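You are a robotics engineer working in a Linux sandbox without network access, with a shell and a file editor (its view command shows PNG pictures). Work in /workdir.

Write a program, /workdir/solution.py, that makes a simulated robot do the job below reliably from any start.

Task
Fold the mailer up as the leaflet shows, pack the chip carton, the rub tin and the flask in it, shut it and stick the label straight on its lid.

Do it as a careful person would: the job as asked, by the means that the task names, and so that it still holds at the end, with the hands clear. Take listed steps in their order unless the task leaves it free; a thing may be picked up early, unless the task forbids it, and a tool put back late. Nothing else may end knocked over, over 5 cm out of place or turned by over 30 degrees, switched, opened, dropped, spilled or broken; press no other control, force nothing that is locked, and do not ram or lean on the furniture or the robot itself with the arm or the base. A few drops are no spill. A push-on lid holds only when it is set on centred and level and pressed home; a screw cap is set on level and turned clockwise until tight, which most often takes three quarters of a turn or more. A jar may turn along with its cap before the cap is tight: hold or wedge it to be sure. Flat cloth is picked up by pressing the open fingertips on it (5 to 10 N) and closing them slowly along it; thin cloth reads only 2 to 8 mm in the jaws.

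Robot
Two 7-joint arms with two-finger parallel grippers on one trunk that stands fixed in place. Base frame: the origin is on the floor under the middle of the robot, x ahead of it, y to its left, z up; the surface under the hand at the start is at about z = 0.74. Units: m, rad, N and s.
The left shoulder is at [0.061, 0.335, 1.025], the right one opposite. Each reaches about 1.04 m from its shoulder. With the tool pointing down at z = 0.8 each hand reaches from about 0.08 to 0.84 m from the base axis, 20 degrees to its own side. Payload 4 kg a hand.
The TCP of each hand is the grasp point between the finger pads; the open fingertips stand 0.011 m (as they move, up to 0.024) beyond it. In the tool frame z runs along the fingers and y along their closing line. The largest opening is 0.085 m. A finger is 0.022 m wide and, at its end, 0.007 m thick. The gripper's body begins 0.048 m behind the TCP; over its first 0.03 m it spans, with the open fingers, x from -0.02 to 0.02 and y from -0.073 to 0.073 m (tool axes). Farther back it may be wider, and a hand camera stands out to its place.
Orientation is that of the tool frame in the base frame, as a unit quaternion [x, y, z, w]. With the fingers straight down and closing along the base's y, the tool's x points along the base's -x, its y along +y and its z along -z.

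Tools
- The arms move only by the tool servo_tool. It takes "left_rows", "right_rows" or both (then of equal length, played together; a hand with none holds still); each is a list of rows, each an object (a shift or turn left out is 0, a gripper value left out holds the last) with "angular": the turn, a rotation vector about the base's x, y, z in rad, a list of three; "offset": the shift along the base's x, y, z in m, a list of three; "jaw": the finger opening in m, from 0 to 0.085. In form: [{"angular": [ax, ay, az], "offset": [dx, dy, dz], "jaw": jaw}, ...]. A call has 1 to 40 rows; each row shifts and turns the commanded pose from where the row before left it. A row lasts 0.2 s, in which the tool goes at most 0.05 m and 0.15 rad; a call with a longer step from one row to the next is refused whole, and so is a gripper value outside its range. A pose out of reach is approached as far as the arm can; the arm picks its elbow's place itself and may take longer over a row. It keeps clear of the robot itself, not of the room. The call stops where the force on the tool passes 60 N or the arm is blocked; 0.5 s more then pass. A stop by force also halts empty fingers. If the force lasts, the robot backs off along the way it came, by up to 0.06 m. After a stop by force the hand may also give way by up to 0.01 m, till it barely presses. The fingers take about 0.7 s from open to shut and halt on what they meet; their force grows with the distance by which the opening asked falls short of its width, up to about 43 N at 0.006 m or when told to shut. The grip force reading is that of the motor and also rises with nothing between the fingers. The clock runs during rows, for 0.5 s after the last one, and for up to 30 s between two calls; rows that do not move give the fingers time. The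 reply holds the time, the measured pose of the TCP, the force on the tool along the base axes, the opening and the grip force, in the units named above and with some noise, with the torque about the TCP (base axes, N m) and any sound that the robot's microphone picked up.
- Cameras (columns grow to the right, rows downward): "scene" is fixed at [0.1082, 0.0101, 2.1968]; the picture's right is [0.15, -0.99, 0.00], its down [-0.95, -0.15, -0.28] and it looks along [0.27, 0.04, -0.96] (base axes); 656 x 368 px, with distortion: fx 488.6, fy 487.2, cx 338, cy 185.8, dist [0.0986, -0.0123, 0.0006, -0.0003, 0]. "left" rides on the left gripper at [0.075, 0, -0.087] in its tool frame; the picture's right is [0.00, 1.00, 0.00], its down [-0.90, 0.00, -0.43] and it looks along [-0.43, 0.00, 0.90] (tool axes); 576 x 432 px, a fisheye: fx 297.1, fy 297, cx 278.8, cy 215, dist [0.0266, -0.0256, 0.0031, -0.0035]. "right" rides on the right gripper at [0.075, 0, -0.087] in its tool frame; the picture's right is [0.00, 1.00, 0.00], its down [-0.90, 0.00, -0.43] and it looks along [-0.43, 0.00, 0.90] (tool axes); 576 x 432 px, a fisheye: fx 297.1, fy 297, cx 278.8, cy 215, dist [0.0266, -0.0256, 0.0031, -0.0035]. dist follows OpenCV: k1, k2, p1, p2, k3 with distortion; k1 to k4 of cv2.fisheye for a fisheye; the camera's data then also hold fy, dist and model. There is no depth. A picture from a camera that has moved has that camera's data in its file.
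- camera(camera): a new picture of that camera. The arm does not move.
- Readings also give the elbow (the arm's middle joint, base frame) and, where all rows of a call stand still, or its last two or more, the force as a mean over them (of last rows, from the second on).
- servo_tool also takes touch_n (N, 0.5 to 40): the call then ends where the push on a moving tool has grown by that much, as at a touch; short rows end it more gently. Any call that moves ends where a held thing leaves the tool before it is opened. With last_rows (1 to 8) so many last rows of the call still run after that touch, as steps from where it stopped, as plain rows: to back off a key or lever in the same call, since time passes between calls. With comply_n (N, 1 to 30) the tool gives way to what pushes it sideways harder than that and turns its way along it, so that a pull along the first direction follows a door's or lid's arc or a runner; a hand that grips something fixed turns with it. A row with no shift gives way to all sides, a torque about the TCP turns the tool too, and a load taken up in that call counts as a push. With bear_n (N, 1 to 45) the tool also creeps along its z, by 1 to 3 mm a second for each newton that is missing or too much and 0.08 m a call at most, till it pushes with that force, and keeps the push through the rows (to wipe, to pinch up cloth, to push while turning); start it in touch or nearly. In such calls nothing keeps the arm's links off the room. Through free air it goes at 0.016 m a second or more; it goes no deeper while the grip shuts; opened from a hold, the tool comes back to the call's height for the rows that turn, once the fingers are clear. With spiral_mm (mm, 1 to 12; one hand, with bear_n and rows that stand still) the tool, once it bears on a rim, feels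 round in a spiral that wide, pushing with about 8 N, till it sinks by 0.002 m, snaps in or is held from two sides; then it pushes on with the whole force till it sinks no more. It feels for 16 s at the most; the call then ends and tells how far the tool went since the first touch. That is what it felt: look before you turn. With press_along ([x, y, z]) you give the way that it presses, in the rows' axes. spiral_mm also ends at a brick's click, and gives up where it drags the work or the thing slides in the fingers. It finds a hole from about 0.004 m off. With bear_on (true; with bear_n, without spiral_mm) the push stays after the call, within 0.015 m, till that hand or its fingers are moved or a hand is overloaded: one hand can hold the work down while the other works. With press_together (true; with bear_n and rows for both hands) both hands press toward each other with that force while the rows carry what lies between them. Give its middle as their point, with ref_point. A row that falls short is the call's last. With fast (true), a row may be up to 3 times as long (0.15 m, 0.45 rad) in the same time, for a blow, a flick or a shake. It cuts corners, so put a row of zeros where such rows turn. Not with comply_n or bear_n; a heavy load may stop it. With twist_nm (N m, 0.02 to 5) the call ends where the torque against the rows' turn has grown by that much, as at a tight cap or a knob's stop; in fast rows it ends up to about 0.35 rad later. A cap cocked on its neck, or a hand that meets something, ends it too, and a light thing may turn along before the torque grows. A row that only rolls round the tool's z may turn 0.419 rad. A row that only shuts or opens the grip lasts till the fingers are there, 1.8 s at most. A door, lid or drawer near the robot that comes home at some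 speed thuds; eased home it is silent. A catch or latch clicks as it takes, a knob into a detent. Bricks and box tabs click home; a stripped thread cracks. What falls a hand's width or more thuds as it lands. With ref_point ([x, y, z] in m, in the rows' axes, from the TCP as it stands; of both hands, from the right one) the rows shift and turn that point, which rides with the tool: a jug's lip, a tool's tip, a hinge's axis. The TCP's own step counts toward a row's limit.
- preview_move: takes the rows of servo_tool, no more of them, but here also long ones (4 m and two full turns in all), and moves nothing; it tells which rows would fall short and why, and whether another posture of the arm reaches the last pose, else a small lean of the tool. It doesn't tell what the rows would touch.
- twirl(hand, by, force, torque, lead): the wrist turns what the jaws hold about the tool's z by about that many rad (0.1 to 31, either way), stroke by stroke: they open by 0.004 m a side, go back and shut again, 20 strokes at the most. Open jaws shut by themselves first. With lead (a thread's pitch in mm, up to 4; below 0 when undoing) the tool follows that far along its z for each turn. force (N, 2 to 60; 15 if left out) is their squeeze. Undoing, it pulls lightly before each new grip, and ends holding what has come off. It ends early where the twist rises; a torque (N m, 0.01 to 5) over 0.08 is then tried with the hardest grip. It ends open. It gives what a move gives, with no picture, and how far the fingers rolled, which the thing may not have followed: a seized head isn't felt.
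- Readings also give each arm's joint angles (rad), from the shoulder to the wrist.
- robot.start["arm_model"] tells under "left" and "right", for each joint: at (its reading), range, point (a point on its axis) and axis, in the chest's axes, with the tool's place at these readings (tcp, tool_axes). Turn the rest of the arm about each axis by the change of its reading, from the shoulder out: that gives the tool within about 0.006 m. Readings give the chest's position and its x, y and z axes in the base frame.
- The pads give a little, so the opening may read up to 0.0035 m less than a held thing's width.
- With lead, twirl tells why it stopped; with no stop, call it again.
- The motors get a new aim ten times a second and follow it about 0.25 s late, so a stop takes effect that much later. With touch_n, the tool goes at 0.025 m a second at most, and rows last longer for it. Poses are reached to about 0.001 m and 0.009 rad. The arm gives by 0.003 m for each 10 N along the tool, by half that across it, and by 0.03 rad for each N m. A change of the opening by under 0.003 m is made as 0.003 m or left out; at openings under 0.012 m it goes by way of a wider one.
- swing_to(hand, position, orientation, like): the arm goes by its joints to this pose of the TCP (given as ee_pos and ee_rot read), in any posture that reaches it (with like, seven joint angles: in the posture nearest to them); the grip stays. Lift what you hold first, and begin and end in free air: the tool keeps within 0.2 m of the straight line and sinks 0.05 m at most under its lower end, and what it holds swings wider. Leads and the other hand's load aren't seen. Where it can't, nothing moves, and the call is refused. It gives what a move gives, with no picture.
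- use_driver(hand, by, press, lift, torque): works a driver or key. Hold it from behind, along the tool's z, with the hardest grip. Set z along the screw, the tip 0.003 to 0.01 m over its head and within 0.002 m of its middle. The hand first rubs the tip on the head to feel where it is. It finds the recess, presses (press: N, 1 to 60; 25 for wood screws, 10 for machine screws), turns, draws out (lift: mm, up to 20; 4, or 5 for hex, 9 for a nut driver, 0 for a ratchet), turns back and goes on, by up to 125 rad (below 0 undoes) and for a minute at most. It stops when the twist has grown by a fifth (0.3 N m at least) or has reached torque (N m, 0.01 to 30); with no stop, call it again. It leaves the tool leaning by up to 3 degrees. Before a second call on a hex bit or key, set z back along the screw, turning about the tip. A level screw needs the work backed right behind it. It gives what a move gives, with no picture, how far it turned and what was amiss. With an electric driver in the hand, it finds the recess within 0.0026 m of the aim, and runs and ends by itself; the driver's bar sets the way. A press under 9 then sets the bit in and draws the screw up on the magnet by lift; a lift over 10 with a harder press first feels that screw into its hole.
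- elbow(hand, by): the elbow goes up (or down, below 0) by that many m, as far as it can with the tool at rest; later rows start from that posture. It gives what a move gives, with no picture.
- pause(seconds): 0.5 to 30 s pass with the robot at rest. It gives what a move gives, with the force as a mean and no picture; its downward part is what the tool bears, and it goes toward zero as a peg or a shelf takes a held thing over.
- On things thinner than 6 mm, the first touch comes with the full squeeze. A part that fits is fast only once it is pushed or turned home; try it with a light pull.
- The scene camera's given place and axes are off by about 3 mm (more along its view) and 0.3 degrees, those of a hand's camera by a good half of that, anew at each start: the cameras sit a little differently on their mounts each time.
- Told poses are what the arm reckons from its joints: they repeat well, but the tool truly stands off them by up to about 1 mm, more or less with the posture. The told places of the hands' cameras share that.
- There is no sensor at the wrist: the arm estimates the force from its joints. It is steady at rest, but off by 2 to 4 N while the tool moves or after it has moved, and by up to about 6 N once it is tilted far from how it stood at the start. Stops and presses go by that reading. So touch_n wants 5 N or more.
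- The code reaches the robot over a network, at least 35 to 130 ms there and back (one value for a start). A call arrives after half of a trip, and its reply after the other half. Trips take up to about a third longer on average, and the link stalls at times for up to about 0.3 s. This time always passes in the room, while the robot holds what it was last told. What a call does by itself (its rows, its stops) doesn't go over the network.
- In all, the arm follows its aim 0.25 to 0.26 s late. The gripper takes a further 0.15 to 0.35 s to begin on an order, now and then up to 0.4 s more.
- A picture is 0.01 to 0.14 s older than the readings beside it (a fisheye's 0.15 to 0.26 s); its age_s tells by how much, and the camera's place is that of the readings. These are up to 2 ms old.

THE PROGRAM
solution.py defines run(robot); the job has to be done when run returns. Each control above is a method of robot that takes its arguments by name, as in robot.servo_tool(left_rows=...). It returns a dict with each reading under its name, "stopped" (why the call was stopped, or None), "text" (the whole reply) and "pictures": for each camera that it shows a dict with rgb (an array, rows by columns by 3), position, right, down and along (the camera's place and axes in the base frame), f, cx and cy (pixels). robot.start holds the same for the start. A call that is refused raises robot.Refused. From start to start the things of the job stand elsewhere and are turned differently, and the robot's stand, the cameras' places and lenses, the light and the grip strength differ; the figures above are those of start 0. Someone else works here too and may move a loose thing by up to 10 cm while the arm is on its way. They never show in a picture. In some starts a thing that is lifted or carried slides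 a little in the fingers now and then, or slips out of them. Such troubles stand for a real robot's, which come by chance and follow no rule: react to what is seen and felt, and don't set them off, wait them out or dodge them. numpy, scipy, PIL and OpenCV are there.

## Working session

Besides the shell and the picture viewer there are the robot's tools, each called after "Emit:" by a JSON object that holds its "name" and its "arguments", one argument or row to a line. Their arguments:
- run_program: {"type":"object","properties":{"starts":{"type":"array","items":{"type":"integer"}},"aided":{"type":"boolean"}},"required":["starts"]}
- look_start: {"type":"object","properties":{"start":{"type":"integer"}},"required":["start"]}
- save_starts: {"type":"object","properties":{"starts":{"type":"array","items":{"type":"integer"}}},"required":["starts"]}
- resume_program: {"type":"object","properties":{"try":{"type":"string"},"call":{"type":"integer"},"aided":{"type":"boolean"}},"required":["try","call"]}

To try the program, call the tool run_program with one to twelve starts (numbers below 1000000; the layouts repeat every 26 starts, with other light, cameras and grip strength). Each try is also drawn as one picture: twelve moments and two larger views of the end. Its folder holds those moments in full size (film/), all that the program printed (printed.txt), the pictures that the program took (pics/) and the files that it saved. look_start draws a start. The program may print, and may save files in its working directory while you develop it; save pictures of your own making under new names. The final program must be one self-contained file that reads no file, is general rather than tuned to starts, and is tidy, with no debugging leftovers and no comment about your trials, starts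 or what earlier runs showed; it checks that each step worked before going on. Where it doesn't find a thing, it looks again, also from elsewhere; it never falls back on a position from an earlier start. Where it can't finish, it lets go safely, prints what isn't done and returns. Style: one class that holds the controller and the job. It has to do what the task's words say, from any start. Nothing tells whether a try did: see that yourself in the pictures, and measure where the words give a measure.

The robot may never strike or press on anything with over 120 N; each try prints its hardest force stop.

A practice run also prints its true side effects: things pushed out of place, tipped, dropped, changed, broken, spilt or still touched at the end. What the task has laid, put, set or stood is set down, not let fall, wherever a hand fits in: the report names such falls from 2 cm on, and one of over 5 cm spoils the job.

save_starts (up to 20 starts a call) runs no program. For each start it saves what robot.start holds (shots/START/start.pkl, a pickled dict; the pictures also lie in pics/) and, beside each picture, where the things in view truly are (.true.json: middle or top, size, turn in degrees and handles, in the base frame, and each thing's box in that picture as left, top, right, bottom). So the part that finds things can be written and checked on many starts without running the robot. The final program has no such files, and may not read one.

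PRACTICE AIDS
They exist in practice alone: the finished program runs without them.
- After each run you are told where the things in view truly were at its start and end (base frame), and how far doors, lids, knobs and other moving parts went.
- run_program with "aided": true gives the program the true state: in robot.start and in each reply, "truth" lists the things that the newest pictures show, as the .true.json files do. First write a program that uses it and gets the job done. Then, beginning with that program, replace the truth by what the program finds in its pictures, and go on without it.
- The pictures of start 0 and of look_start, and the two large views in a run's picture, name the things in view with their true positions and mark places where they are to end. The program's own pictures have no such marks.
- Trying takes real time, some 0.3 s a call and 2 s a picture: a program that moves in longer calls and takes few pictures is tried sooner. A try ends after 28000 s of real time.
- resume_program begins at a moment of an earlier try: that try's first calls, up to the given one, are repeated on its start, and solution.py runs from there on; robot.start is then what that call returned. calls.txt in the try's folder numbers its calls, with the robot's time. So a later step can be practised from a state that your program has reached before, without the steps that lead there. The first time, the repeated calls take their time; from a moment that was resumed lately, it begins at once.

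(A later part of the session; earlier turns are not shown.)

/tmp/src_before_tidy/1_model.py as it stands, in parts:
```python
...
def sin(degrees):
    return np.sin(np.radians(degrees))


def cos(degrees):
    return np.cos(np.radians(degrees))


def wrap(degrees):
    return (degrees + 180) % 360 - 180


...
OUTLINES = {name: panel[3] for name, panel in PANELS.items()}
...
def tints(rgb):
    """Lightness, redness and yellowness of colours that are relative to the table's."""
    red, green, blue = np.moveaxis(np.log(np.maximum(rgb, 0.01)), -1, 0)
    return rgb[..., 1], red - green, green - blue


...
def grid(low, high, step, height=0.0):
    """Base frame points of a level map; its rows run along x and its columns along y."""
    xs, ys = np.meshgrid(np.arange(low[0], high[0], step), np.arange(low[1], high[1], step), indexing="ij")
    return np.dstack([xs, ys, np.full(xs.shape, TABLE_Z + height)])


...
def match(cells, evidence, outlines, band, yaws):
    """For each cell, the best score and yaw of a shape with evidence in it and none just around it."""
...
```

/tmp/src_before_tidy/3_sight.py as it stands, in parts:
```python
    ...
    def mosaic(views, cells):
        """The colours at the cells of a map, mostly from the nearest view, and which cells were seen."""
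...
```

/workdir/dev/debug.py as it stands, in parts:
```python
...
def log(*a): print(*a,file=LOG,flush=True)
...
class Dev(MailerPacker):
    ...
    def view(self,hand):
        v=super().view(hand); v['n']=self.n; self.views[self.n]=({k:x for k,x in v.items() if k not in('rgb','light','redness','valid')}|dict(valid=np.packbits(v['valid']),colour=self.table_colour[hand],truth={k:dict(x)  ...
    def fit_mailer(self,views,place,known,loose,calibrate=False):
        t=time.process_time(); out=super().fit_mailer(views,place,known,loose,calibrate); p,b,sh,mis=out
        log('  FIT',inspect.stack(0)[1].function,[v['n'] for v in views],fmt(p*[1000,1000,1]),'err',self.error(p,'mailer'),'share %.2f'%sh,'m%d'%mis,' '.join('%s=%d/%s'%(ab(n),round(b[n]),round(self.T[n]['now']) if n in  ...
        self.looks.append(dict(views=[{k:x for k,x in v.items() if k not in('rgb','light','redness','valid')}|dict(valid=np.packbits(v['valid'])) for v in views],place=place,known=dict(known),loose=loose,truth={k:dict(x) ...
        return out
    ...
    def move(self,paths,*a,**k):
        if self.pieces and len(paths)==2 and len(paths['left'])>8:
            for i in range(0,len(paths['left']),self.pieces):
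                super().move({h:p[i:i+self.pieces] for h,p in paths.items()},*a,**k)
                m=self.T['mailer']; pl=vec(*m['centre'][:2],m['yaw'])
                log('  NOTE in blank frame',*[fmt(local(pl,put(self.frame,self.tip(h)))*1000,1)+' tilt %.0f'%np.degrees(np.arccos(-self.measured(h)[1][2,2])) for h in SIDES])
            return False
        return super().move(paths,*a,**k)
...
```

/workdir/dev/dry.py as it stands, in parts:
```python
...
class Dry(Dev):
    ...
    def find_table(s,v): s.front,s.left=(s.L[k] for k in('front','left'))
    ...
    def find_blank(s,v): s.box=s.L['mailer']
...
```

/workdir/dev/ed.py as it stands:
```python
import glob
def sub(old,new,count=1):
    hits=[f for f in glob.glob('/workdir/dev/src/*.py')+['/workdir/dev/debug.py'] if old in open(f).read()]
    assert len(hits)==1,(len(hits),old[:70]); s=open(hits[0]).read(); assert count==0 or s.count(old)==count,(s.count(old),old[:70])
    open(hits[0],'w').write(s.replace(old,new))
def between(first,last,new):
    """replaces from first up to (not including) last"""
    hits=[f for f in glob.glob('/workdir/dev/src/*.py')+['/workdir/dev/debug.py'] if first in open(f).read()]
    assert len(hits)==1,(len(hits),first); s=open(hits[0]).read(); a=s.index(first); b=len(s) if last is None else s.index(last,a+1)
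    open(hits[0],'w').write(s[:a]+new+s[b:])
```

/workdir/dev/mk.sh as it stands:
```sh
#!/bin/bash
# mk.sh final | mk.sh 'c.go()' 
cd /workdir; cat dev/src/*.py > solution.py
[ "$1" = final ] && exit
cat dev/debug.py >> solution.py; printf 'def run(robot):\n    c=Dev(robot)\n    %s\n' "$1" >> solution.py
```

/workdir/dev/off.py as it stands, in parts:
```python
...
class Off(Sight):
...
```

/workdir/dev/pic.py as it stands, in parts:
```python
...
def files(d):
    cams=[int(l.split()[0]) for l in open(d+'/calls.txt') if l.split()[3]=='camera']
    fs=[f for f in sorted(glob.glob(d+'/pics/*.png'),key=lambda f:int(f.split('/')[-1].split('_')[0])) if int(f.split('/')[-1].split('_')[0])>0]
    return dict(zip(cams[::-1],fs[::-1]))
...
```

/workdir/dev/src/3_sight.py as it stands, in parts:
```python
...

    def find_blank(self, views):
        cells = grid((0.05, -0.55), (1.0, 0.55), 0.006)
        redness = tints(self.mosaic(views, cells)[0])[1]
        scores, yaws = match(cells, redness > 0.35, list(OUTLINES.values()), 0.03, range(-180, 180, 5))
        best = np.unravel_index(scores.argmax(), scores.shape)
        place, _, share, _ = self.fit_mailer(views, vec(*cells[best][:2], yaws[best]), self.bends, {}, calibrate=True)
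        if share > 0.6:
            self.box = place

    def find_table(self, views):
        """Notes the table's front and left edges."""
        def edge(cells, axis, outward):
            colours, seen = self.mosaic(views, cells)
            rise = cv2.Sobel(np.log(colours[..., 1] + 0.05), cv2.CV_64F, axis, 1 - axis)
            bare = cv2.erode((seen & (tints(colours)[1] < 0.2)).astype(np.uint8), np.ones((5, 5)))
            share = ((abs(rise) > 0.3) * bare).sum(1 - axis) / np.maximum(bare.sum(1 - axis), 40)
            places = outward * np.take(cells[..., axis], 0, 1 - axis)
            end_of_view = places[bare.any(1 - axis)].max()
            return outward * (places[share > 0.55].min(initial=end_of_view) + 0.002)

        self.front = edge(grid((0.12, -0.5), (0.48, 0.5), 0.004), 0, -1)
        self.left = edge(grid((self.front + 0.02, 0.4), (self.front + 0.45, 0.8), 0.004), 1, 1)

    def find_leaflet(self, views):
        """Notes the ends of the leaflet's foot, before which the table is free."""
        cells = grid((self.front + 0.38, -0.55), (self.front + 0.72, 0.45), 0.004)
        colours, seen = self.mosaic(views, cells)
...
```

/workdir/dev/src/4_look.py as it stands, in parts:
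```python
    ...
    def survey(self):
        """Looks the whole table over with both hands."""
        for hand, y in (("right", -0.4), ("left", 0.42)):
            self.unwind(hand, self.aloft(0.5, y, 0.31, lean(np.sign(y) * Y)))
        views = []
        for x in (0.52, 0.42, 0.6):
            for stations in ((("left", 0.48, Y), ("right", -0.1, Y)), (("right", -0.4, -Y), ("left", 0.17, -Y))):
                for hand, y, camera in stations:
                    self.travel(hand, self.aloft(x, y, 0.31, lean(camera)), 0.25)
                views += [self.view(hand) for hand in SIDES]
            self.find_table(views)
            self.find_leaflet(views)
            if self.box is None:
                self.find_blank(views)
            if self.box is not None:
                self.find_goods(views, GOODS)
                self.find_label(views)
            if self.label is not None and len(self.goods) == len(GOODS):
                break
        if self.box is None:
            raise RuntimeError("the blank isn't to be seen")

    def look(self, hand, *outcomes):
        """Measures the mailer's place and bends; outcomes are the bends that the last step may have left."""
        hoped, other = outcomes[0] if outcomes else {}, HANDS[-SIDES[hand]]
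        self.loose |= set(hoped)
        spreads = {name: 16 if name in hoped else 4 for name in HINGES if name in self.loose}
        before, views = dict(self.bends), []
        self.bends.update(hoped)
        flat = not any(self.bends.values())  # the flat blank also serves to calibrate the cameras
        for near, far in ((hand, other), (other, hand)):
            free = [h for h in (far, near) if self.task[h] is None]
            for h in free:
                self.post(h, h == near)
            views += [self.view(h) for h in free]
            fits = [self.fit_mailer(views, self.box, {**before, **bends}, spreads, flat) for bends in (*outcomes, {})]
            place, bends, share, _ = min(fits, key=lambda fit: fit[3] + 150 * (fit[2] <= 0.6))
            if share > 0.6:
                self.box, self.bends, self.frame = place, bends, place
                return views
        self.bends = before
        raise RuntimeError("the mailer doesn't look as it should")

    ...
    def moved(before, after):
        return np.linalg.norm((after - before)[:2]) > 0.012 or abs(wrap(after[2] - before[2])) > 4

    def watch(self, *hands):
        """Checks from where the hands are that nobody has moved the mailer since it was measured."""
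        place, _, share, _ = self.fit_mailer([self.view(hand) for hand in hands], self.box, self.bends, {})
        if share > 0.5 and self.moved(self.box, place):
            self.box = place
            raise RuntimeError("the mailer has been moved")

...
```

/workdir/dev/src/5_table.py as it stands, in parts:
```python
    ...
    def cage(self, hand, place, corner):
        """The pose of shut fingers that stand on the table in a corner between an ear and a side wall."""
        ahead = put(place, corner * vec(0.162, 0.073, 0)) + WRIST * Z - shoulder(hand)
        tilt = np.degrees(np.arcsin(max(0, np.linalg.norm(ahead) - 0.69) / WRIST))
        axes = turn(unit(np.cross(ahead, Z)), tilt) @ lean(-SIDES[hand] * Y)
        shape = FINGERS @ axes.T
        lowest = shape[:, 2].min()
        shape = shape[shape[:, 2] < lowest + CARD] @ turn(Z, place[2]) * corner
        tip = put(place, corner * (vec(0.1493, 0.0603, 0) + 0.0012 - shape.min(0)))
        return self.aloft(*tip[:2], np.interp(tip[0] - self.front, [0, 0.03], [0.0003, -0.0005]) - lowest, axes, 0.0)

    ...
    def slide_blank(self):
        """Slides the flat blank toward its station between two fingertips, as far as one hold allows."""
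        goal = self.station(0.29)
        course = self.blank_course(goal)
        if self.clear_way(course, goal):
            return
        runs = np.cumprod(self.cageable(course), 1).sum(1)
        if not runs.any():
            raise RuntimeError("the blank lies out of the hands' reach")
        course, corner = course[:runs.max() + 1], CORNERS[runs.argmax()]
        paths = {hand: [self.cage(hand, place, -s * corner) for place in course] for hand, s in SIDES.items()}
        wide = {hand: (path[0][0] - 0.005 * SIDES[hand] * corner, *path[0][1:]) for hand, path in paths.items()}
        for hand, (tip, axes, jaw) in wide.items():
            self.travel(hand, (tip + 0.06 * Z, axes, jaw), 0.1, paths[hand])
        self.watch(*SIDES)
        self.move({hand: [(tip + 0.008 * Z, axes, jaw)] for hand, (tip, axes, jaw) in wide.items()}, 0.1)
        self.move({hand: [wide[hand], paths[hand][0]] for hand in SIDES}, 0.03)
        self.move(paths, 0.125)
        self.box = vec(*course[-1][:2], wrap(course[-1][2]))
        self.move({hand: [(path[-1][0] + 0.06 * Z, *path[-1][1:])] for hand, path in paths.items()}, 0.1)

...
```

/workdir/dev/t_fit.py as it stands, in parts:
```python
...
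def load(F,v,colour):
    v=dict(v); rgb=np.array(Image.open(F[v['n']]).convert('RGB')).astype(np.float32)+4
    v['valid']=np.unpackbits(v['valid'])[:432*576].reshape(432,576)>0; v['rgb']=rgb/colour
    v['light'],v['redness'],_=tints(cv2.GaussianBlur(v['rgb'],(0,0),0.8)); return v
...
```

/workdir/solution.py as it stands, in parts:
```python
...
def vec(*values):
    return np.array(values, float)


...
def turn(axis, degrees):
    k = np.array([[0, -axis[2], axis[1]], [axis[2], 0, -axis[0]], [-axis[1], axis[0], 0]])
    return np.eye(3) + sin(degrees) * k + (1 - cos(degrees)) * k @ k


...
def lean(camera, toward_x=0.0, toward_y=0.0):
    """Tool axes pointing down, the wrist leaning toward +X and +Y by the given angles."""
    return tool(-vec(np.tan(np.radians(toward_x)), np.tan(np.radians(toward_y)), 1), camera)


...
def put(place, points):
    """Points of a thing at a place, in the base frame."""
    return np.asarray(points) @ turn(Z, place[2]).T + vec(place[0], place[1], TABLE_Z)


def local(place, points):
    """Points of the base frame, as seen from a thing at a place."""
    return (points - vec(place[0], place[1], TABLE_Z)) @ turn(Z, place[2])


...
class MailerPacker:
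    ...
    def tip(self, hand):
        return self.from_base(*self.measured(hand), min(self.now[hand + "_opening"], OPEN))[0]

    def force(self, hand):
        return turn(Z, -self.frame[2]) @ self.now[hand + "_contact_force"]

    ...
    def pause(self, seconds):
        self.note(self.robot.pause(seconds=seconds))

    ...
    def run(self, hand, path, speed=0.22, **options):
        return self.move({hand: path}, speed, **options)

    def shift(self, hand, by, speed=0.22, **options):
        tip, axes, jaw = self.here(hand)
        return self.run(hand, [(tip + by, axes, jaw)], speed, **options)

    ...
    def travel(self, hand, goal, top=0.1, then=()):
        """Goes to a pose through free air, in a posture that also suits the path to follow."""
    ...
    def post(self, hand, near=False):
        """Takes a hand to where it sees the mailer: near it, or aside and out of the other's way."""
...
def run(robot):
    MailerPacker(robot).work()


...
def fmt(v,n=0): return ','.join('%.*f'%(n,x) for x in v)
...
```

Emit:
{"name": "resume_program", "arguments": {
  "try": "076_start569",
  "call": 63,
  "aided": true
}}

```text
start 569: the program ran to its end; ended at 226 s after 40 calls; force stops 0; side effects: none; picture: runs/077_start569/film.png
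truly, at the start (base frame, m): mailer middle [0.699, 0.047, 0.741], turned 93.0 degrees; chip carton middle [0.468, 0.3, 0.748], turned -174.0 degrees; mailer inside top [0.695, 0.046, 0.743], turned 93.0 degrees; rub tin middle [0.418, 0.184, 0.748], turned -128.0 degrees; flask middle [0.609, 0.376, 0.748], turned 97.0 degrees; label middle [0.572, -0.368, 0.815], turned -78.0 degrees; mailer left lid wing middle [0.518, -0.077, 0.741], turned to 0.0 degrees (shut 90.0, open 0.0); mailer tuck flap middle [0.423, 0.031, 0.741], turned to -0.0 degrees (shut 90.0, open 0.0); mailer lid middle [0.512, 0.036, 0.741], turned to -0.0 degrees (shut 90.0, open 0.0); mailer right lid wing middle [0.505, 0.149, 0.741], turned to 0.0 degrees (shut 90.0, open 0.0); mailer left back ear middle [0.613, -0.08, 0.741], turned to 0.0 degrees (shut 90.0, open 0.0); mailer back wall middle [0.604, 0.041, 0.741], turned to -0.0 degrees (shut 90.0, open 0.0); mailer right back ear middle [0.599, 0.163, 0.741], turned to 0.0 degrees (shut 90.0, open 0.0); mailer right inner wall middle [0.687, 0.257, 0.741], turned to 0.0 degrees (shut 90.0, open 0.0); mailer right wall top middle [0.689, 0.219, 0.741], turned to 0.0 degrees (shut 90.0, open 0.0); mailer left outer wall middle [0.706, -0.087, 0.741], turned to -0.0 degrees (shut 90.0, open 0.0)
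truly, at the end (base frame, m): mailer middle [0.667, -0.058, 0.742], turned 62.0 degrees; chip carton middle [0.468, 0.35, 0.748], turned -174.0 degrees; mailer inside top [0.664, -0.057, 0.743], turned 62.0 degrees; rub tin middle [0.392, 0.453, 0.748], turned -128.0 degrees; flask middle [0.609, 0.376, 0.748], turned 97.0 degrees; label middle [0.572, -0.368, 0.815], turned -78.0 degrees; mailer left back ear middle [0.529, -0.123, 0.742], turned to 0.0 degrees (shut 90.0, open 0.0); mailer left inner wall middle [0.57, -0.246, 0.742], turned to 0.1 degrees (shut 90.0, open 0.0); mailer left wall top middle [0.587, -0.212, 0.742], turned to -0.1 degrees (shut 90.0, open 0.0); mailer left outer wall middle [0.605, -0.177, 0.742], turned to 0.0 degrees (shut 90.0, open 0.0); mailer left lid wing middle [0.449, -0.072, 0.742], turned to 0.0 degrees (shut 90.0, open 0.0); mailer right lid wing middle [0.554, 0.129, 0.742], turned to 0.1 degrees (shut 90.0, open 0.0); label feeder middle [0.606, -0.361, 0.777], turned -78.0 degrees; mailer tuck flap middle [0.422, 0.07, 0.741], turned to 0.0 degrees (shut 90.0, open 0.0); mailer back wall middle [0.583, -0.015, 0.742], turned to 0.0 degrees (shut 90.0, open 0.0); mailer left front ear middle [0.694, -0.209, 0.742], turned to 0.0 degrees (shut 90.0, open 0.0)
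truly, parts that move: mailer left lid wing turns from 90 (shut) to 0 (open) degrees: 0 at the start, 0 to 0 on the way, 0 at the end; mailer tuck flap turns from 90 (shut) to 0 (open) degrees: -0 at the start, -0 to -0 on the way, 0 at the end; mailer lid turns from 90 (shut) to 0 (open) degrees: -0 at the start, -0 to -0 on the way, -0 at the end; mailer right lid wing turns from 90 (shut) to 0 (open) degrees: 0 at the start, 0 to 0.1 on the way, 0.1 at the end; mailer left back ear turns from 90 (shut) to 0 (open) degrees: 0 at the start, 0 to 0 on the way, 0 at the end; mailer back wall turns from 90 (shut) to 0 (open) degrees: -0 at the start, -0 to -0 on the way, 0 at the end; mailer right back ear turns from 90 (shut) to 0 (open) degrees: 0 at the start, 0 to 0.1 on the way, 0.1 at the end; mailer right inner wall turns from 90 (shut) to 0 (open) degrees: 0 at the start, 0 to 0 on the way, -0 at the end
Stopped: the mailer doesn't look as it should. Not done: extra.
```

```bash
cd /workdir/dev; cut -c1-190 ../runs/077*/log.txt | head -50
```

```text
64 150s travel<slide_blank l(169,74,60) F(-1,-1,0)  
65 153s travel<slide_blank r(-166,-75,64) F(-2,0,1)  
  FIT watch [67, 69] 699,48,93 err (0.6,-0.1,-0.1) share 0.78 m-52781  0.1s
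70 157s slide_blank<work l(168,74,9) F(0,-1,1) r(-167,-74,9) F(-1,1,1)  
71 158s slide_blank<work l(163,68,1) F(0,-0,1) r(-162,-69,1) F(-1,-0,1)  
72 159s slide_blank<work l(162,62,2) F(-1,1,1) r(-170,-53,3) F(2,-2,2)  
  NOTE in blank frame 160.9,66.9,2.0 tilt 0 -167.0,-60.1,3.5 tilt 9
73 160s slide_blank<work l(160,53,3) F(0,1,4) r(-186,-22,2) F(2,-3,4)  | mailer(697,39,742,88,0)
  NOTE in blank frame 162.0,64.2,3.0 tilt 0 -176.4,-40.9,2.3 tilt 3
74 161s slide_blank<work l(156,43,3) F(1,2,6) r(-200,11,2) F(2,-4,3)  | mailer(694,32,742,84,0)
  NOTE in blank frame 162.0,62.4,3.1 tilt 0 -184.6,-24.2,2.3 tilt 0
75 162s slide_blank<work l(150,33,4) F(2,1,4) r(-210,47,2) F(1,-4,5)  | mailer(691,25,742,80,0)
  NOTE in blank frame 160.4,60.6,3.6 tilt 0 -192.7,-6.8,2.5 tilt 0
76 163s slide_blank<work l(140,24,3) F(3,2,6) r(-217,82,2) F(0,-4,6)  | mailer(688,16,742,76,0)
  NOTE in blank frame 158.7,59.6,3.4 tilt 0 -199.8,11.2,2.0 tilt 0
77 164s slide_blank<work l(128,16,4) F(3,1,6) r(-220,118,2) F(0,-5,6)  | mailer(684,6,742,73,0)
  NOTE in blank frame 157.5,55.4,3.7 tilt 0 -204.6,32.6,2.4 tilt 0
78 165s slide_blank<work l(113,10,4) F(4,1,5) r(-220,154,2) F(-0,-4,8)  | mailer(679,-4,742,69,0)
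  NOTE in blank frame 153.2,53.4,3.7 tilt 0 -209.9,49.8,2.4 tilt 0
79 166s slide_blank<work l(95,5,4) F(3,-1,5) r(-216,192,-0) F(-1,-1,2)  | mailer(674,-14,742,66,0)
  NOTE in blank frame 147.6,48.3,3.7 tilt 0 -214.2,73.7,-0.3 tilt 0
80 167s slide_blank<work l(76,2,4) F(2,-1,5) r(-207,227,-0) F(-0,-2,0)  | mailer(674,-24,742,65,0)
  NOTE in blank frame 140.8,43.9,3.8 tilt 0 -215.0,109.0,-0.2 tilt 0
81 168s slide_blank<work l(54,3,4) F(1,-2,4) r(-197,259,0) F(-2,-1,0)  | mailer(672,-37,742,64,0)
  NOTE in blank frame 132.0,39.9,3.8 tilt 0 -210.7,142.4,0.1 tilt 0
82 169s slide_blank<work l(33,6,4) F(4,-2,5) r(-183,289,-0) F(-1,-1,0)  | mailer(670,-49,741,63,0)
  NOTE in blank frame 123.6,37.6,3.8 tilt 0 -205.3,175.7,-0.0 tilt 0
83 170s slide_blank<work l(10,10,4) F(2,-3,4) r(-166,318,-0) F(-0,-1,-1)  | mailer(667,-58,742,62,0)
  NOTE in blank frame 110.7,33.5,3.8 tilt 0 -199.0,206.9,-0.3 tilt 0
84 171s slide_blank<work l(-14,18,4) F(3,-2,5) r(-147,342,-0) F(-1,-1,-1)  
  NOTE in blank frame 85.9,27.9,3.8 tilt 1 -194.7,237.6,-0.3 tilt 0
85 172s slide_blank<work l(-36,19,4) F(4,-0,6) r(-125,361,-0) F(-1,-2,1)  
  NOTE in blank frame 66.6,17.5,3.6 tilt 2 -185.7,264.6,-0.2 tilt 0
86 173s slide_blank<work l(-47,20,4) F(4,-0,6) r(-112,368,-0) F(-1,-1,1)  
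  NOTE in blank frame 57.0,13.2,3.8 tilt 3 -177.6,278.0,-0.1 tilt 0
87 174s slide_blank<work l(-49,21,61) F(1,-2,-0) r(-113,368,60) F(-1,-1,-1)  
88 178s travel<post r(-371,230,200) F(-1,0,-0)  
89 186s travel<post l(55,199,198) F(-0,-2,-1)  
90 188s travel<post l(60,208,201) F(-2,-1,1)  
  FIT look [92, 94] 615,-104,28 err (-67.7,-16.1,-33.6) share 0.09 m-51344  0.3s
95 199s travel<post l(207,200,202) F(-1,-1,-1)  
96 200s travel<post l(210,200,202) F(-1,-2,-1)  
97 203s rise<travel r(-392,301,300) F(-0,-0,-0)  
98 215s travel<post*swing_to r(-391,301,299) F(0,-0,0)  
99 224s travel<post r(-219,224,201) F(1,-0,0)  
  FIT look [92, 94, 101, 103] 585,-69,-47 err (-47.6,-67.8,-109.5) share 0.07 m-112283  0.4s
END 226s
```

```bash
cd /workdir/runs; for d in 067* 068* 070* 074*; do echo -n "$d: "; python - $d <<'E'
import sys,re
L=[l for l in open(sys.argv[1]+'/log.txt') if re.match(r'\d+ \d+s slide_blank',l)]
out=[]
for l in L:
    m=re.findall(r'[lr]\((\S+?),(\S+?),(\S+?)\) F\((\S+?),(\S+?),(\S+?)\)',l)
    if len(m)==2 and int(m[0][2])<7: out.append('%s/%s'%(m[0][2],m[1][2])+'(F%s/%s)'%(m[0][5],m[1][5]))
print(' '.join(out[1::2]))
E
done 2>&1 | cut -c1-150
```

```text
067_start33: 0/-0(F1/2)
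067_start38: -0/-0(F2/0) -0/-0(F2/-1)
067_start42: 0/0(F2/0)
067_start47: 0/-0(F4/2)
067_start51: -1/0(F-0/0)
067_start53: 2/0(F0/1)
067_start55: 3/-0(F9/0)
067_start57: 5/-0(F4/1) -0/-0(F2/1)
067_start61: -0/-0(F4/1)
067_start65: -0/2(F1/6) -0/-0(F4/0)
068_start28: 0/-0(F1/-0)
068_start32: 2/0(F5/2)
068_start34: 0/-0(F2/3)
068_start35: -0/-0(F1/1)
068_start36: 3/3(F6/5) 3/-0(F4/-1)
068_start37: 0/0(F4/1)
068_start40: -0/-0(F5/1)
068_start41: 0/0(F5/-1) 0/0(F1/-0)
068_start43: -0/-0(F1/0)
068_start44: -0/-0(F2/-0)
068_start45: -0/-0(F4/1) 0/0(F1/1)
068_start52: -0/0(F2/1)
070_start29: 3/0(F10/1)
070_start31: 6/-0(F6/2) -0/0(F3/5)
070_start39: -0/0(F3/2)
070_start46: 3/-0(F6/-0) 3/2(F8/7) 3/1(F7/-0) -0/1(F4/-1)
070_start48: 0/0(F2/0)
070_start49: 4/3(F6/14) -0/0(F6/1) 1/-0(F2/1) 1/-0(F1/1) 2/-0(F2/3) 1/-0(F1/1)
070_start50: 0/-0(F5/2)
070_start56: -0/-0(F-2/2)
070_start66: 0/0(F2/1)
070_start67: 0/-0(F2/4) 0/-0(F2/4)
070_start71: -0/3(F5/7) 0/-0(F5/2)
070_start78: 0/-0(F5/4)
074_start521: -0/0(F-1/-1)
074_start522: -0/-0(F2/-0)
074_start526: 3/0(F6/1)
074_start527: 0/1(F2/4)
074_start528: -0/0(F4/0)
074_start529: 0/0(F3/-2)
074_start530: 1/0(F0/-1)
074_start531: -0/2(F4/8)
074_start532: -0/0(F3/0) -1/0(F3/0)
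074_start536: -0/0(F4/-2)
074_start537: -0/-0(F5/-1)
074_start542: -0/-0(F3/-0)
```

```bash
cd /workdir/dev; cat > /tmp/exp.py <<'E'
def true_place(c):
    a,b=(np.array(c.T[n+' inner wall']['centre']) for n in ('left','right')); m=(a+b)/2
    return vec(m[0],m[1],np.degrees(np.arctan2(*(b-a)[1::-1])))
def exp(c):
    c.post('right')
    hand='left'
    for name,cam,z,speed,u,sv in (('chamfer',X,-0.0005,0.03,0.2,1),('flat',Y,-0.0005,0.03,0.2,-1),('chamfer fast',X,-0.0005,0.125,0.2,1),('flat fast',Y,-0.0005,0.125,0.2,-1),('chamfer deep',X,-0.003,0.125,0.2,1)):
        c.pause(0.5); c.box=c.frame=true_place(c); axes=lean(cam); log('  NOTE',name,fmt(c.box*[1000,1000,1],1),c.T['left inner wall'].get('old'),c.T['right inner wall'].get('old'))
        if sv<0: axes=turn(X,-18)@lean(-Y); z+=0.0035
        p=vec(u,sv*0.074,z)
        c.travel(hand,(p+0.02*Z,axes,0.0),0.06); c.run(hand,[(p,axes,0.0)],0.03)
        for k in range(5):
            c.shift(hand,-sv*(0.005 if speed<0.1 else 0.012)*Y,speed); t=true_place(c)
            log('  NOTE',fmt(local(t,put(c.frame,c.tip(hand)))*1000,1),'F',fmt(c.force(hand),1),'blank',fmt((t-c.box)*[1000,1000,1],1))
        c.shift(hand,0.08*Z)
E
./mk.sh "c.restore('076_start569',63); c.go(0,0,lambda:exp(c))"; cat /tmp/exp.py >> ../solution.py
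```

```text
(no output)
```

Emit:
{"name": "resume_program", "arguments": {
  "try": "076_start569",
  "call": 63,
  "aided": true
}}

```text
start 569: the program ran to its end; ended at 202 s after 45 calls; force stops 0; side effects: none; picture: runs/078_start569/film.png
truly, at the start (base frame, m): mailer middle [0.699, 0.047, 0.741], turned 93.0 degrees; chip carton middle [0.468, 0.3, 0.748], turned -174.0 degrees; mailer inside top [0.695, 0.046, 0.743], turned 93.0 degrees; rub tin middle [0.418, 0.184, 0.748], turned -128.0 degrees; flask middle [0.609, 0.376, 0.748], turned 97.0 degrees; label middle [0.572, -0.368, 0.815], turned -78.0 degrees; mailer left lid wing middle [0.518, -0.077, 0.741], turned to 0.0 degrees (shut 90.0, open 0.0); mailer tuck flap middle [0.423, 0.031, 0.741], turned to -0.0 degrees (shut 90.0, open 0.0); mailer lid middle [0.512, 0.036, 0.741], turned to -0.0 degrees (shut 90.0, open 0.0); mailer right lid wing middle [0.505, 0.149, 0.741], turned to 0.0 degrees (shut 90.0, open 0.0); mailer left back ear middle [0.613, -0.08, 0.741], turned to 0.0 degrees (shut 90.0, open 0.0); mailer back wall middle [0.604, 0.041, 0.741], turned to -0.0 degrees (shut 90.0, open 0.0); mailer right back ear middle [0.599, 0.163, 0.741], turned to 0.0 degrees (shut 90.0, open 0.0); mailer right inner wall middle [0.687, 0.257, 0.741], turned to 0.0 degrees (shut 90.0, open 0.0); mailer right wall top middle [0.689, 0.219, 0.741], turned to 0.0 degrees (shut 90.0, open 0.0); mailer left outer wall middle [0.706, -0.087, 0.741], turned to -0.0 degrees (shut 90.0, open 0.0)
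truly, at the end (base frame, m): mailer middle [0.705, 0.03, 0.742], turned 90.0 degrees; chip carton middle [0.468, 0.35, 0.748], turned -174.0 degrees; mailer inside top [0.701, 0.03, 0.743], turned 90.0 degrees; rub tin middle [0.392, 0.453, 0.748], turned -128.0 degrees; flask middle [0.609, 0.376, 0.748], turned 97.0 degrees; label middle [0.572, -0.368, 0.815], turned -78.0 degrees; mailer right inner wall middle [0.705, 0.241, 0.742], turned to 0.1 degrees (shut 90.0, open 0.0); mailer right wall top middle [0.705, 0.203, 0.742], turned to -0.1 degrees (shut 90.0, open 0.0); mailer right back ear middle [0.612, 0.152, 0.742], turned to 0.0 degrees (shut 90.0, open 0.0); mailer right outer wall middle [0.705, 0.164, 0.742], turned to 0.0 degrees (shut 90.0, open 0.0); mailer right lid wing middle [0.518, 0.144, 0.742], turned to 0.0 degrees (shut 90.0, open 0.0); mailer right front ear middle [0.798, 0.151, 0.742], turned to 0.0 degrees (shut 90.0, open 0.0); label feeder middle [0.606, -0.361, 0.777], turned -78.0 degrees; mailer back wall middle [0.61, 0.03, 0.741], turned to -0.0 degrees (shut 90.0, open 0.0); mailer lid middle [0.517, 0.031, 0.742], turned to 0.0 degrees (shut 90.0, open 0.0); mailer left inner wall middle [0.704, -0.181, 0.742], turned to -0.0 degrees (shut 90.0, open 0.0)
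truly, parts that move: mailer left lid wing turns from 90 (shut) to 0 (open) degrees: 0 at the start, 0 to 0 on the way, 0 at the end; mailer tuck flap turns from 90 (shut) to 0 (open) degrees: -0 at the start, -0 to -0 on the way, -0 at the end; mailer lid turns from 90 (shut) to 0 (open) degrees: -0 at the start, -0 to -0 on the way, 0 at the end; mailer right lid wing turns from 90 (shut) to 0 (open) degrees: 0 at the start, 0 to 0 on the way, 0 at the end; mailer left back ear turns from 90 (shut) to 0 (open) degrees: 0 at the start, 0 to 0 on the way, 0 at the end; mailer back wall turns from 90 (shut) to 0 (open) degrees: -0 at the start, -0 to -0 on the way, -0 at the end; mailer right back ear turns from 90 (shut) to 0 (open) degrees: 0 at the start, 0 to 0 on the way, 0 at the end; mailer right inner wall turns from 90 (shut) to 0 (open) degrees: 0 at the start, 0 to 0.2 on the way, 0.1 at the end
```

```bash
cd /workdir/dev; grep "NOTE\|!!" ../runs/078*/log.txt | cut -c1-150 | head -50
```

```text
  NOTE chamfer 699.0,46.5,93.3 None None
  NOTE 201.5,68.7,0.8 F -1.1,0.5,1.1 blank 0.0,0.0,0.0
  NOTE 201.2,63.9,0.8 F -0.5,0.6,-0.2 blank 0.0,0.0,0.0
  NOTE 201.7,61.0,0.8 F -0.8,0.3,1.0 blank 1.0,0.0,-0.3
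  NOTE 200.8,61.4,1.1 F -1.3,0.6,-0.3 blank 4.0,-0.5,-1.1
  NOTE 201.3,61.2,1.2 F -0.7,0.3,-0.5 blank 6.5,-1.0,-1.8
  NOTE flat 704.0,44.0,91.1 None None
  NOTE 201.7,-69.3,4.3 F -0.4,-2.5,2.4 blank 0.0,0.0,0.0
  NOTE 201.5,-67.0,4.3 F -0.5,-2.6,1.3 blank -1.0,0.0,0.3
  NOTE 199.5,-67.9,4.0 F -0.8,-2.0,-0.2 blank -4.0,0.0,1.4
  NOTE 199.8,-67.9,4.1 F -0.7,-2.4,1.0 blank -6.0,-0.5,2.2
  NOTE 199.5,-67.2,4.3 F -1.2,-1.3,0.3 blank -8.0,-0.5,2.7
  NOTE chamfer fast 695.5,43.5,93.9 None None
  NOTE 201.6,61.0,1.1 F -0.0,-0.6,-0.7 blank 0.0,0.0,0.0
  NOTE 200.6,58.1,3.3 F -1.1,2.1,4.5 blank 4.0,-0.5,-1.1
  NOTE 200.5,54.7,3.5 F -0.4,2.5,3.9 blank 8.5,-1.0,-2.3
  NOTE 200.4,52.1,3.6 F -1.0,2.9,5.5 blank 13.5,-1.0,-3.7
  NOTE 200.5,49.4,3.6 F -0.4,2.4,6.1 blank 18.5,-2.0,-5.0
  NOTE flat fast 711.5,39.0,88.2 None None
  NOTE 199.1,-67.9,4.3 F -1.4,-4.0,3.7 blank -2.5,0.0,0.9
  NOTE 196.9,-67.9,4.3 F -1.9,-4.5,5.2 blank -8.0,0.0,3.0
  NOTE 196.3,-68.6,4.1 F -0.1,-4.9,3.9 blank -14.5,-0.5,4.8
  NOTE 196.2,-67.9,4.2 F 0.3,-4.9,4.4 blank -20.0,-1.0,6.3
  NOTE 195.6,-69.0,4.3 F -0.4,-4.8,3.5 blank -26.5,-1.5,8.0
  NOTE chamfer deep 683.5,37.0,96.7 True None
  NOTE 200.3,66.2,0.7 F -0.1,6.5,9.9 blank 0.0,0.0,0.0
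  NOTE 198.8,61.5,0.6 F -0.4,6.6,11.4 blank 3.5,0.0,-0.9
  NOTE 198.6,61.7,0.5 F -1.3,6.6,11.2 blank 10.5,-1.0,-2.8
  NOTE 198.9,61.7,0.5 F -0.7,6.2,10.7 blank 16.5,-1.5,-4.5
  NOTE 199.3,61.8,0.8 F 0.2,5.5,10.8 blank 23.0,-2.5,-6.3
```

```bash
cd /workdir/dev; cat t_fit.py | head -30; cat off.py | head -40
```

```text
"""re-rank saved looks: python t_fit.py runs..."""
exec(open('/workdir/dev/off.py').read()); sys.path.insert(0,'/workdir/dev'); from pic import files
def load(F,v,colour):
    v=dict(v); rgb=np.array(Image.open(F[v['n']]).convert('RGB')).astype(np.float32)+4
    v['valid']=np.unpackbits(v['valid'])[:432*576].reshape(432,576)>0; v['rgb']=rgb/colour
    v['light'],v['redness'],_=tints(cv2.GaussianBlur(v['rgb'],(0,0),0.8)); return v
ab=lambda n:''.join(w[0] for w in n.split())
if __name__=='__main__':
  for p in sys.argv[1:]:
    for d in sorted(glob.glob('/workdir/runs/%s*'%p)):
        F=files(d); groups={}
        for L in pickle.load(open(d+'/dev.pkl','rb'))[0]: groups.setdefault(tuple(v['n'] for v in L['views']),[]).append(L)
        for k,g in groups.items():
            if len(g)<2: continue
            out=[]
            for L in g:
                pl,b,sh,mis=Off().fit_mailer([load(F,v,L['colour'][v['hand']]) for v in L['views']],L['place'],L['known'],L['loose'])
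                e=max([(abs(b[n]-L['truth'][n]['now']),ab(n)) for n in L['loose'] if n in L['truth'] and L['loose'][n]>10] or [(0,'')])
                out.append((sh<=0.6,mis,sh,e))
            m=min(out)
            if m[3][0]>15 or sorted(o[1] for o in out)[1]-m[1]<60 and max(o[3][0] for o in out)>15: print(d[-11:],k,['%d %.2f %s%d'%(o[1]-m[1],o[2],o[3][1],o[3][0]) for o in out])
"""offline harness for the perception"""
import pickle,json,glob,sys,time
from PIL import Image
exec(open('/workdir/dev/src/1_model.py').read())
np.set_printoptions(precision=3,suppress=True,linewidth=200)
exec('class Sight:\n'+open('/workdir/dev/src/3_sight.py').read())
class Off(Sight):
    def __init__(s):
        s.mounts={h:np.zeros(6) for h in SIDES}; s.mount_information=np.diag(1/np.tile([0.002]*3+[0.0035]*3,2)**2)
        s.table_colour={h:np.full(3,190.) for h in SIDES}; s.bends=dict.fromkeys(HINGES,0.0); s.goods={}; s.box=s.label=None; s.robot=s
    def pause(s,t): pass
    def camera(s,camera): return {'pictures':{camera:s.pic}}
    def arm(s,h):
        R=Rotation.from_quat(s.now[h+'_ee_rot']).as_matrix(); j=s.now[h+'_opening']; c,r=hull((np.array(s.now[h+'_ee_pos'])+R[:,2]*tip_length(j),R,j))
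        fore=np.linspace(np.array(s.now[h+'_ee_pos'])-0.31*R[:,2],s.now[h+'_elbow'],6)
        return np.vstack([c,fore]),np.r_[r,[0.055]*6]
    def see(s,h,pic,now): s.pic,s.now=pic,now; return s.view(h)
def err(p,t,per=360): return '(%.1f,%.1f,%.1f)'%(*((p[:2]-t['centre'][:2])*1000),(p[2]-t['yaw']+per/2)%per-per/2)
```

```bash
cd /workdir/dev; nproc; cat > t_cap.py <<'E'
"""capture range of fit_mailer"""
exec(open('/workdir/dev/t_fit.py').read().split("if __name__")[0])
rng=np.random.default_rng(0); d=glob.glob('/workdir/runs/%s*'%sys.argv[1])[0]; F=files(d); groups={}
for L in pickle.load(open(d+'/dev.pkl','rb'))[0]:
    if len(L['views'])>1 or L['loose']: groups.setdefault(tuple(v['n'] for v in L['views']),[]).append(L)
for k,g in list(groups.items())[1::2]:
    L=min(g,key=lambda L:L['out'][3]); views=[load(F,v,L['colour'][v['hand']]) for v in L['views']]; true=L['out'][0]; res=''
    for i in range(6):
        a=rng.uniform(0,360); start=true+[0.1*cos(a),0.1*sin(a),rng.uniform(-30,30)]
        def fit(p):
            pl,b,sh,mis=Off().fit_mailer(views,p,L['known'],L['loose'])
            ok=np.linalg.norm((pl-true)[:2])<0.004 and abs(wrap(pl[2]-true[2]))<2
            return (sh<=0.6,mis,ok)
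        r=fit(start)
        if not r[0]: res+='+' if r[2] else 'X'; continue
        rs=sorted(fit(start+[0.07*cos(b),0.07*sin(b),0]) for b in range(0,360,60)); r=rs[0]
        res+='-' if r[0] else ('%d'%sum(x[2] and not x[0] for x in rs) if r[2] else 'Y')
    print(k,len(L['loose']),res,end=' | ',flush=True)
print()
E
for r in 074_start521 074_start530 074_start532; do timeout 550 python t_cap.py $r > /tmp/cap_$r.txt 2>&1 & done; wait; cat /tmp/cap_*.txt
```

```text
2
(20, 22) 0 +4++++ | (35, 37) 0 +++++4 | (69, 71) 1 ++++++ | (130, 132) 5 ++++++ | (161, 163) 7 ++++++ | (188,) 7 ++++++ | (234, 236) 3 ++++++ | (262,) 3 ++3222 | (300, 302) 1 5+++++ | (327, 329) 1 ++++3+ | (388, 390) 1 ++++++ | (408, 410) 1 ++++++ | (451, 453) 3 ++++++ | (488, 490) 4 ++++++ | 
(20, 22) 0 ++++++ | (36, 38) 0 ++++++ | (95, 97) 4 ++++++ | (153, 155) 7 ++++++ | (168,) 7 3+++++ | (206, 208) 10 ++++++ | (225,) 10 +42+62 | (262, 264) 3 ++++3+ | (290,) 3 2+++++ | (343, 345) 1 ++++4+ | (371, 373) 1 ++++3+ | (419, 421) 1 ++++++ | (438, 440) 1 ++++++ | (483, 485) 3 54++++ | (519, 521) 4 ++++++ | 
(20, 22) 0 ++++++ | (92, 94) 0 +++3+3 | (112, 114) 0 +1-+++ | (146, 148) 1 ++++++ | (209, 211) 5 ++++++ | (243, 245) 7 +5+5++ | (271,) 7 ++++++ | (306, 308) 3 ++++++ | (337,) 3 2+++++ | (374, 376) 1 ++++++ | (402, 404) 1 ++++++ | (450, 452) 1 ++++++ | (470, 472) 1 ++++++ | (509, 511) 3 44++++ | (545, 547) 4 ++++++ | 
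```

```bash
cd /workdir/dev; python - <<'E'
from ed import *
between('''    def find_blank(self, views):''','''    def find_table(self, views):''','''    def find_blank(self, views):
        """Roughly where the flat blank lies."""
        cells = grid((0.05, -0.55), (1.0, 0.55), 0.006)
        redness = tints(self.mosaic(views, cells)[0])[1]
        scores, yaws = match(cells, redness > 0.35, list(OUTLINES.values()), 0.03, range(-180, 180, 5))
        best = np.unravel_index(scores.argmax(), scores.shape)
        return vec(*cells[best][:2], yaws[best])

    def whereabouts(self, views):
        """Places from which to seek the mailer: where it was left, and then farther afield."""
        if self.box is not None:
            yield self.box
            yield from (self.box + 0.07 * vec(cos(angle), sin(angle), 0) for angle in range(0, 360, 60))
        if not any(self.bends.values()):
            yield self.find_blank(views)

    def find_mailer(self, views, states, loose, least=0.6, calibrate=False):
        """The place and bends of the mailer in whichever of some states fits the views best, if any fits."""
        for start in self.whereabouts(views):
            fits = [self.fit_mailer(views, start, bends, loose, calibrate) for bends in states]
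            place, bends, share, _ = min(fits, key=lambda fit: fit[3] + 150 * (fit[2] <= least))
            if share > least:
                return place, bends
        return None, None

''')
sub('''                self.find_blank(views)
''','''                self.box = self.find_mailer(views, [self.bends], {}, calibrate=True)[0]
''')
between('''            fits = [self.fit_mailer(views, self.box, {**before''','''                self.box, self.bends, self.frame = place, bends, place''','''            place, bends = self.find_mailer(views, [{**before, **b} for b in (*outcomes, {})], spreads, calibrate=flat)
            if place is not None:
''')
sub('''        place, _, share, _ = self.fit_mailer([self.view(hand) for hand in hands], self.box, self.bends, {})
        if share > 0.5 and self.moved(self.box, place):''','''        place = self.find_mailer([self.view(hand) for hand in hands], [self.bends], {}, least=0.5)[0]
        if place is not None and self.moved(self.box, place):''')
sub('[0.0003, -0.0005]) - lowest','[0.0003, -0.002]) - lowest')
sub('self.move(paths, 0.125)','self.move(paths, 0.05)')
E
sed -i "s/inspect.stack(0)\[1\].function,\[v\['n'\] for v in views\],fmt(p/[f.function for f in inspect.stack(0)[1:5] if f.function not in('find_mailer','<listcomp>')][0],[v['n'] for v in views],fmt(p/" debug.py; grep -n "'  FIT'" debug.py | cut -c1-200; awk 'length>120{print FILENAME":"FNR": "$0}' src/*.py; grep -h "FIT watch" ../runs/074*/log.txt ../runs/070*/log.txt | sed 's/.*share \([0-9.]*\).*/\1/' | sort -n | awk '{a[NR]=$1} END{print NR, a[1],a[5],a[10],a[20],a[30],a[50]}'; grep -n "find_blank\|fit_mailer" dry.py
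```

```text
68:        log('  FIT',[f.function for f in inspect.stack(0)[1:5] if f.function not in('find_mailer','<listcomp>')][0],[v['n'] for v in views],fmt(p*[1000,1000,1]),'err',self.error(p,'mailer'),'share 
381 0.62 0.68 0.71 0.73 0.74 0.78
39:    def find_blank(s,v): s.box=s.L['mailer']
45:    def fit_mailer(s,v,place,known,loose,calibrate=False): return place,known,1.0,0
```

```bash
cd /workdir/dev; sed -i "s/def find_blank(s,v): s.box=s.L\['mailer'\]/def find_blank(s,v): return s.L['mailer']/" dry.py; ./mk.sh 'c.go(0,1)'
```

```text
(no output)
```

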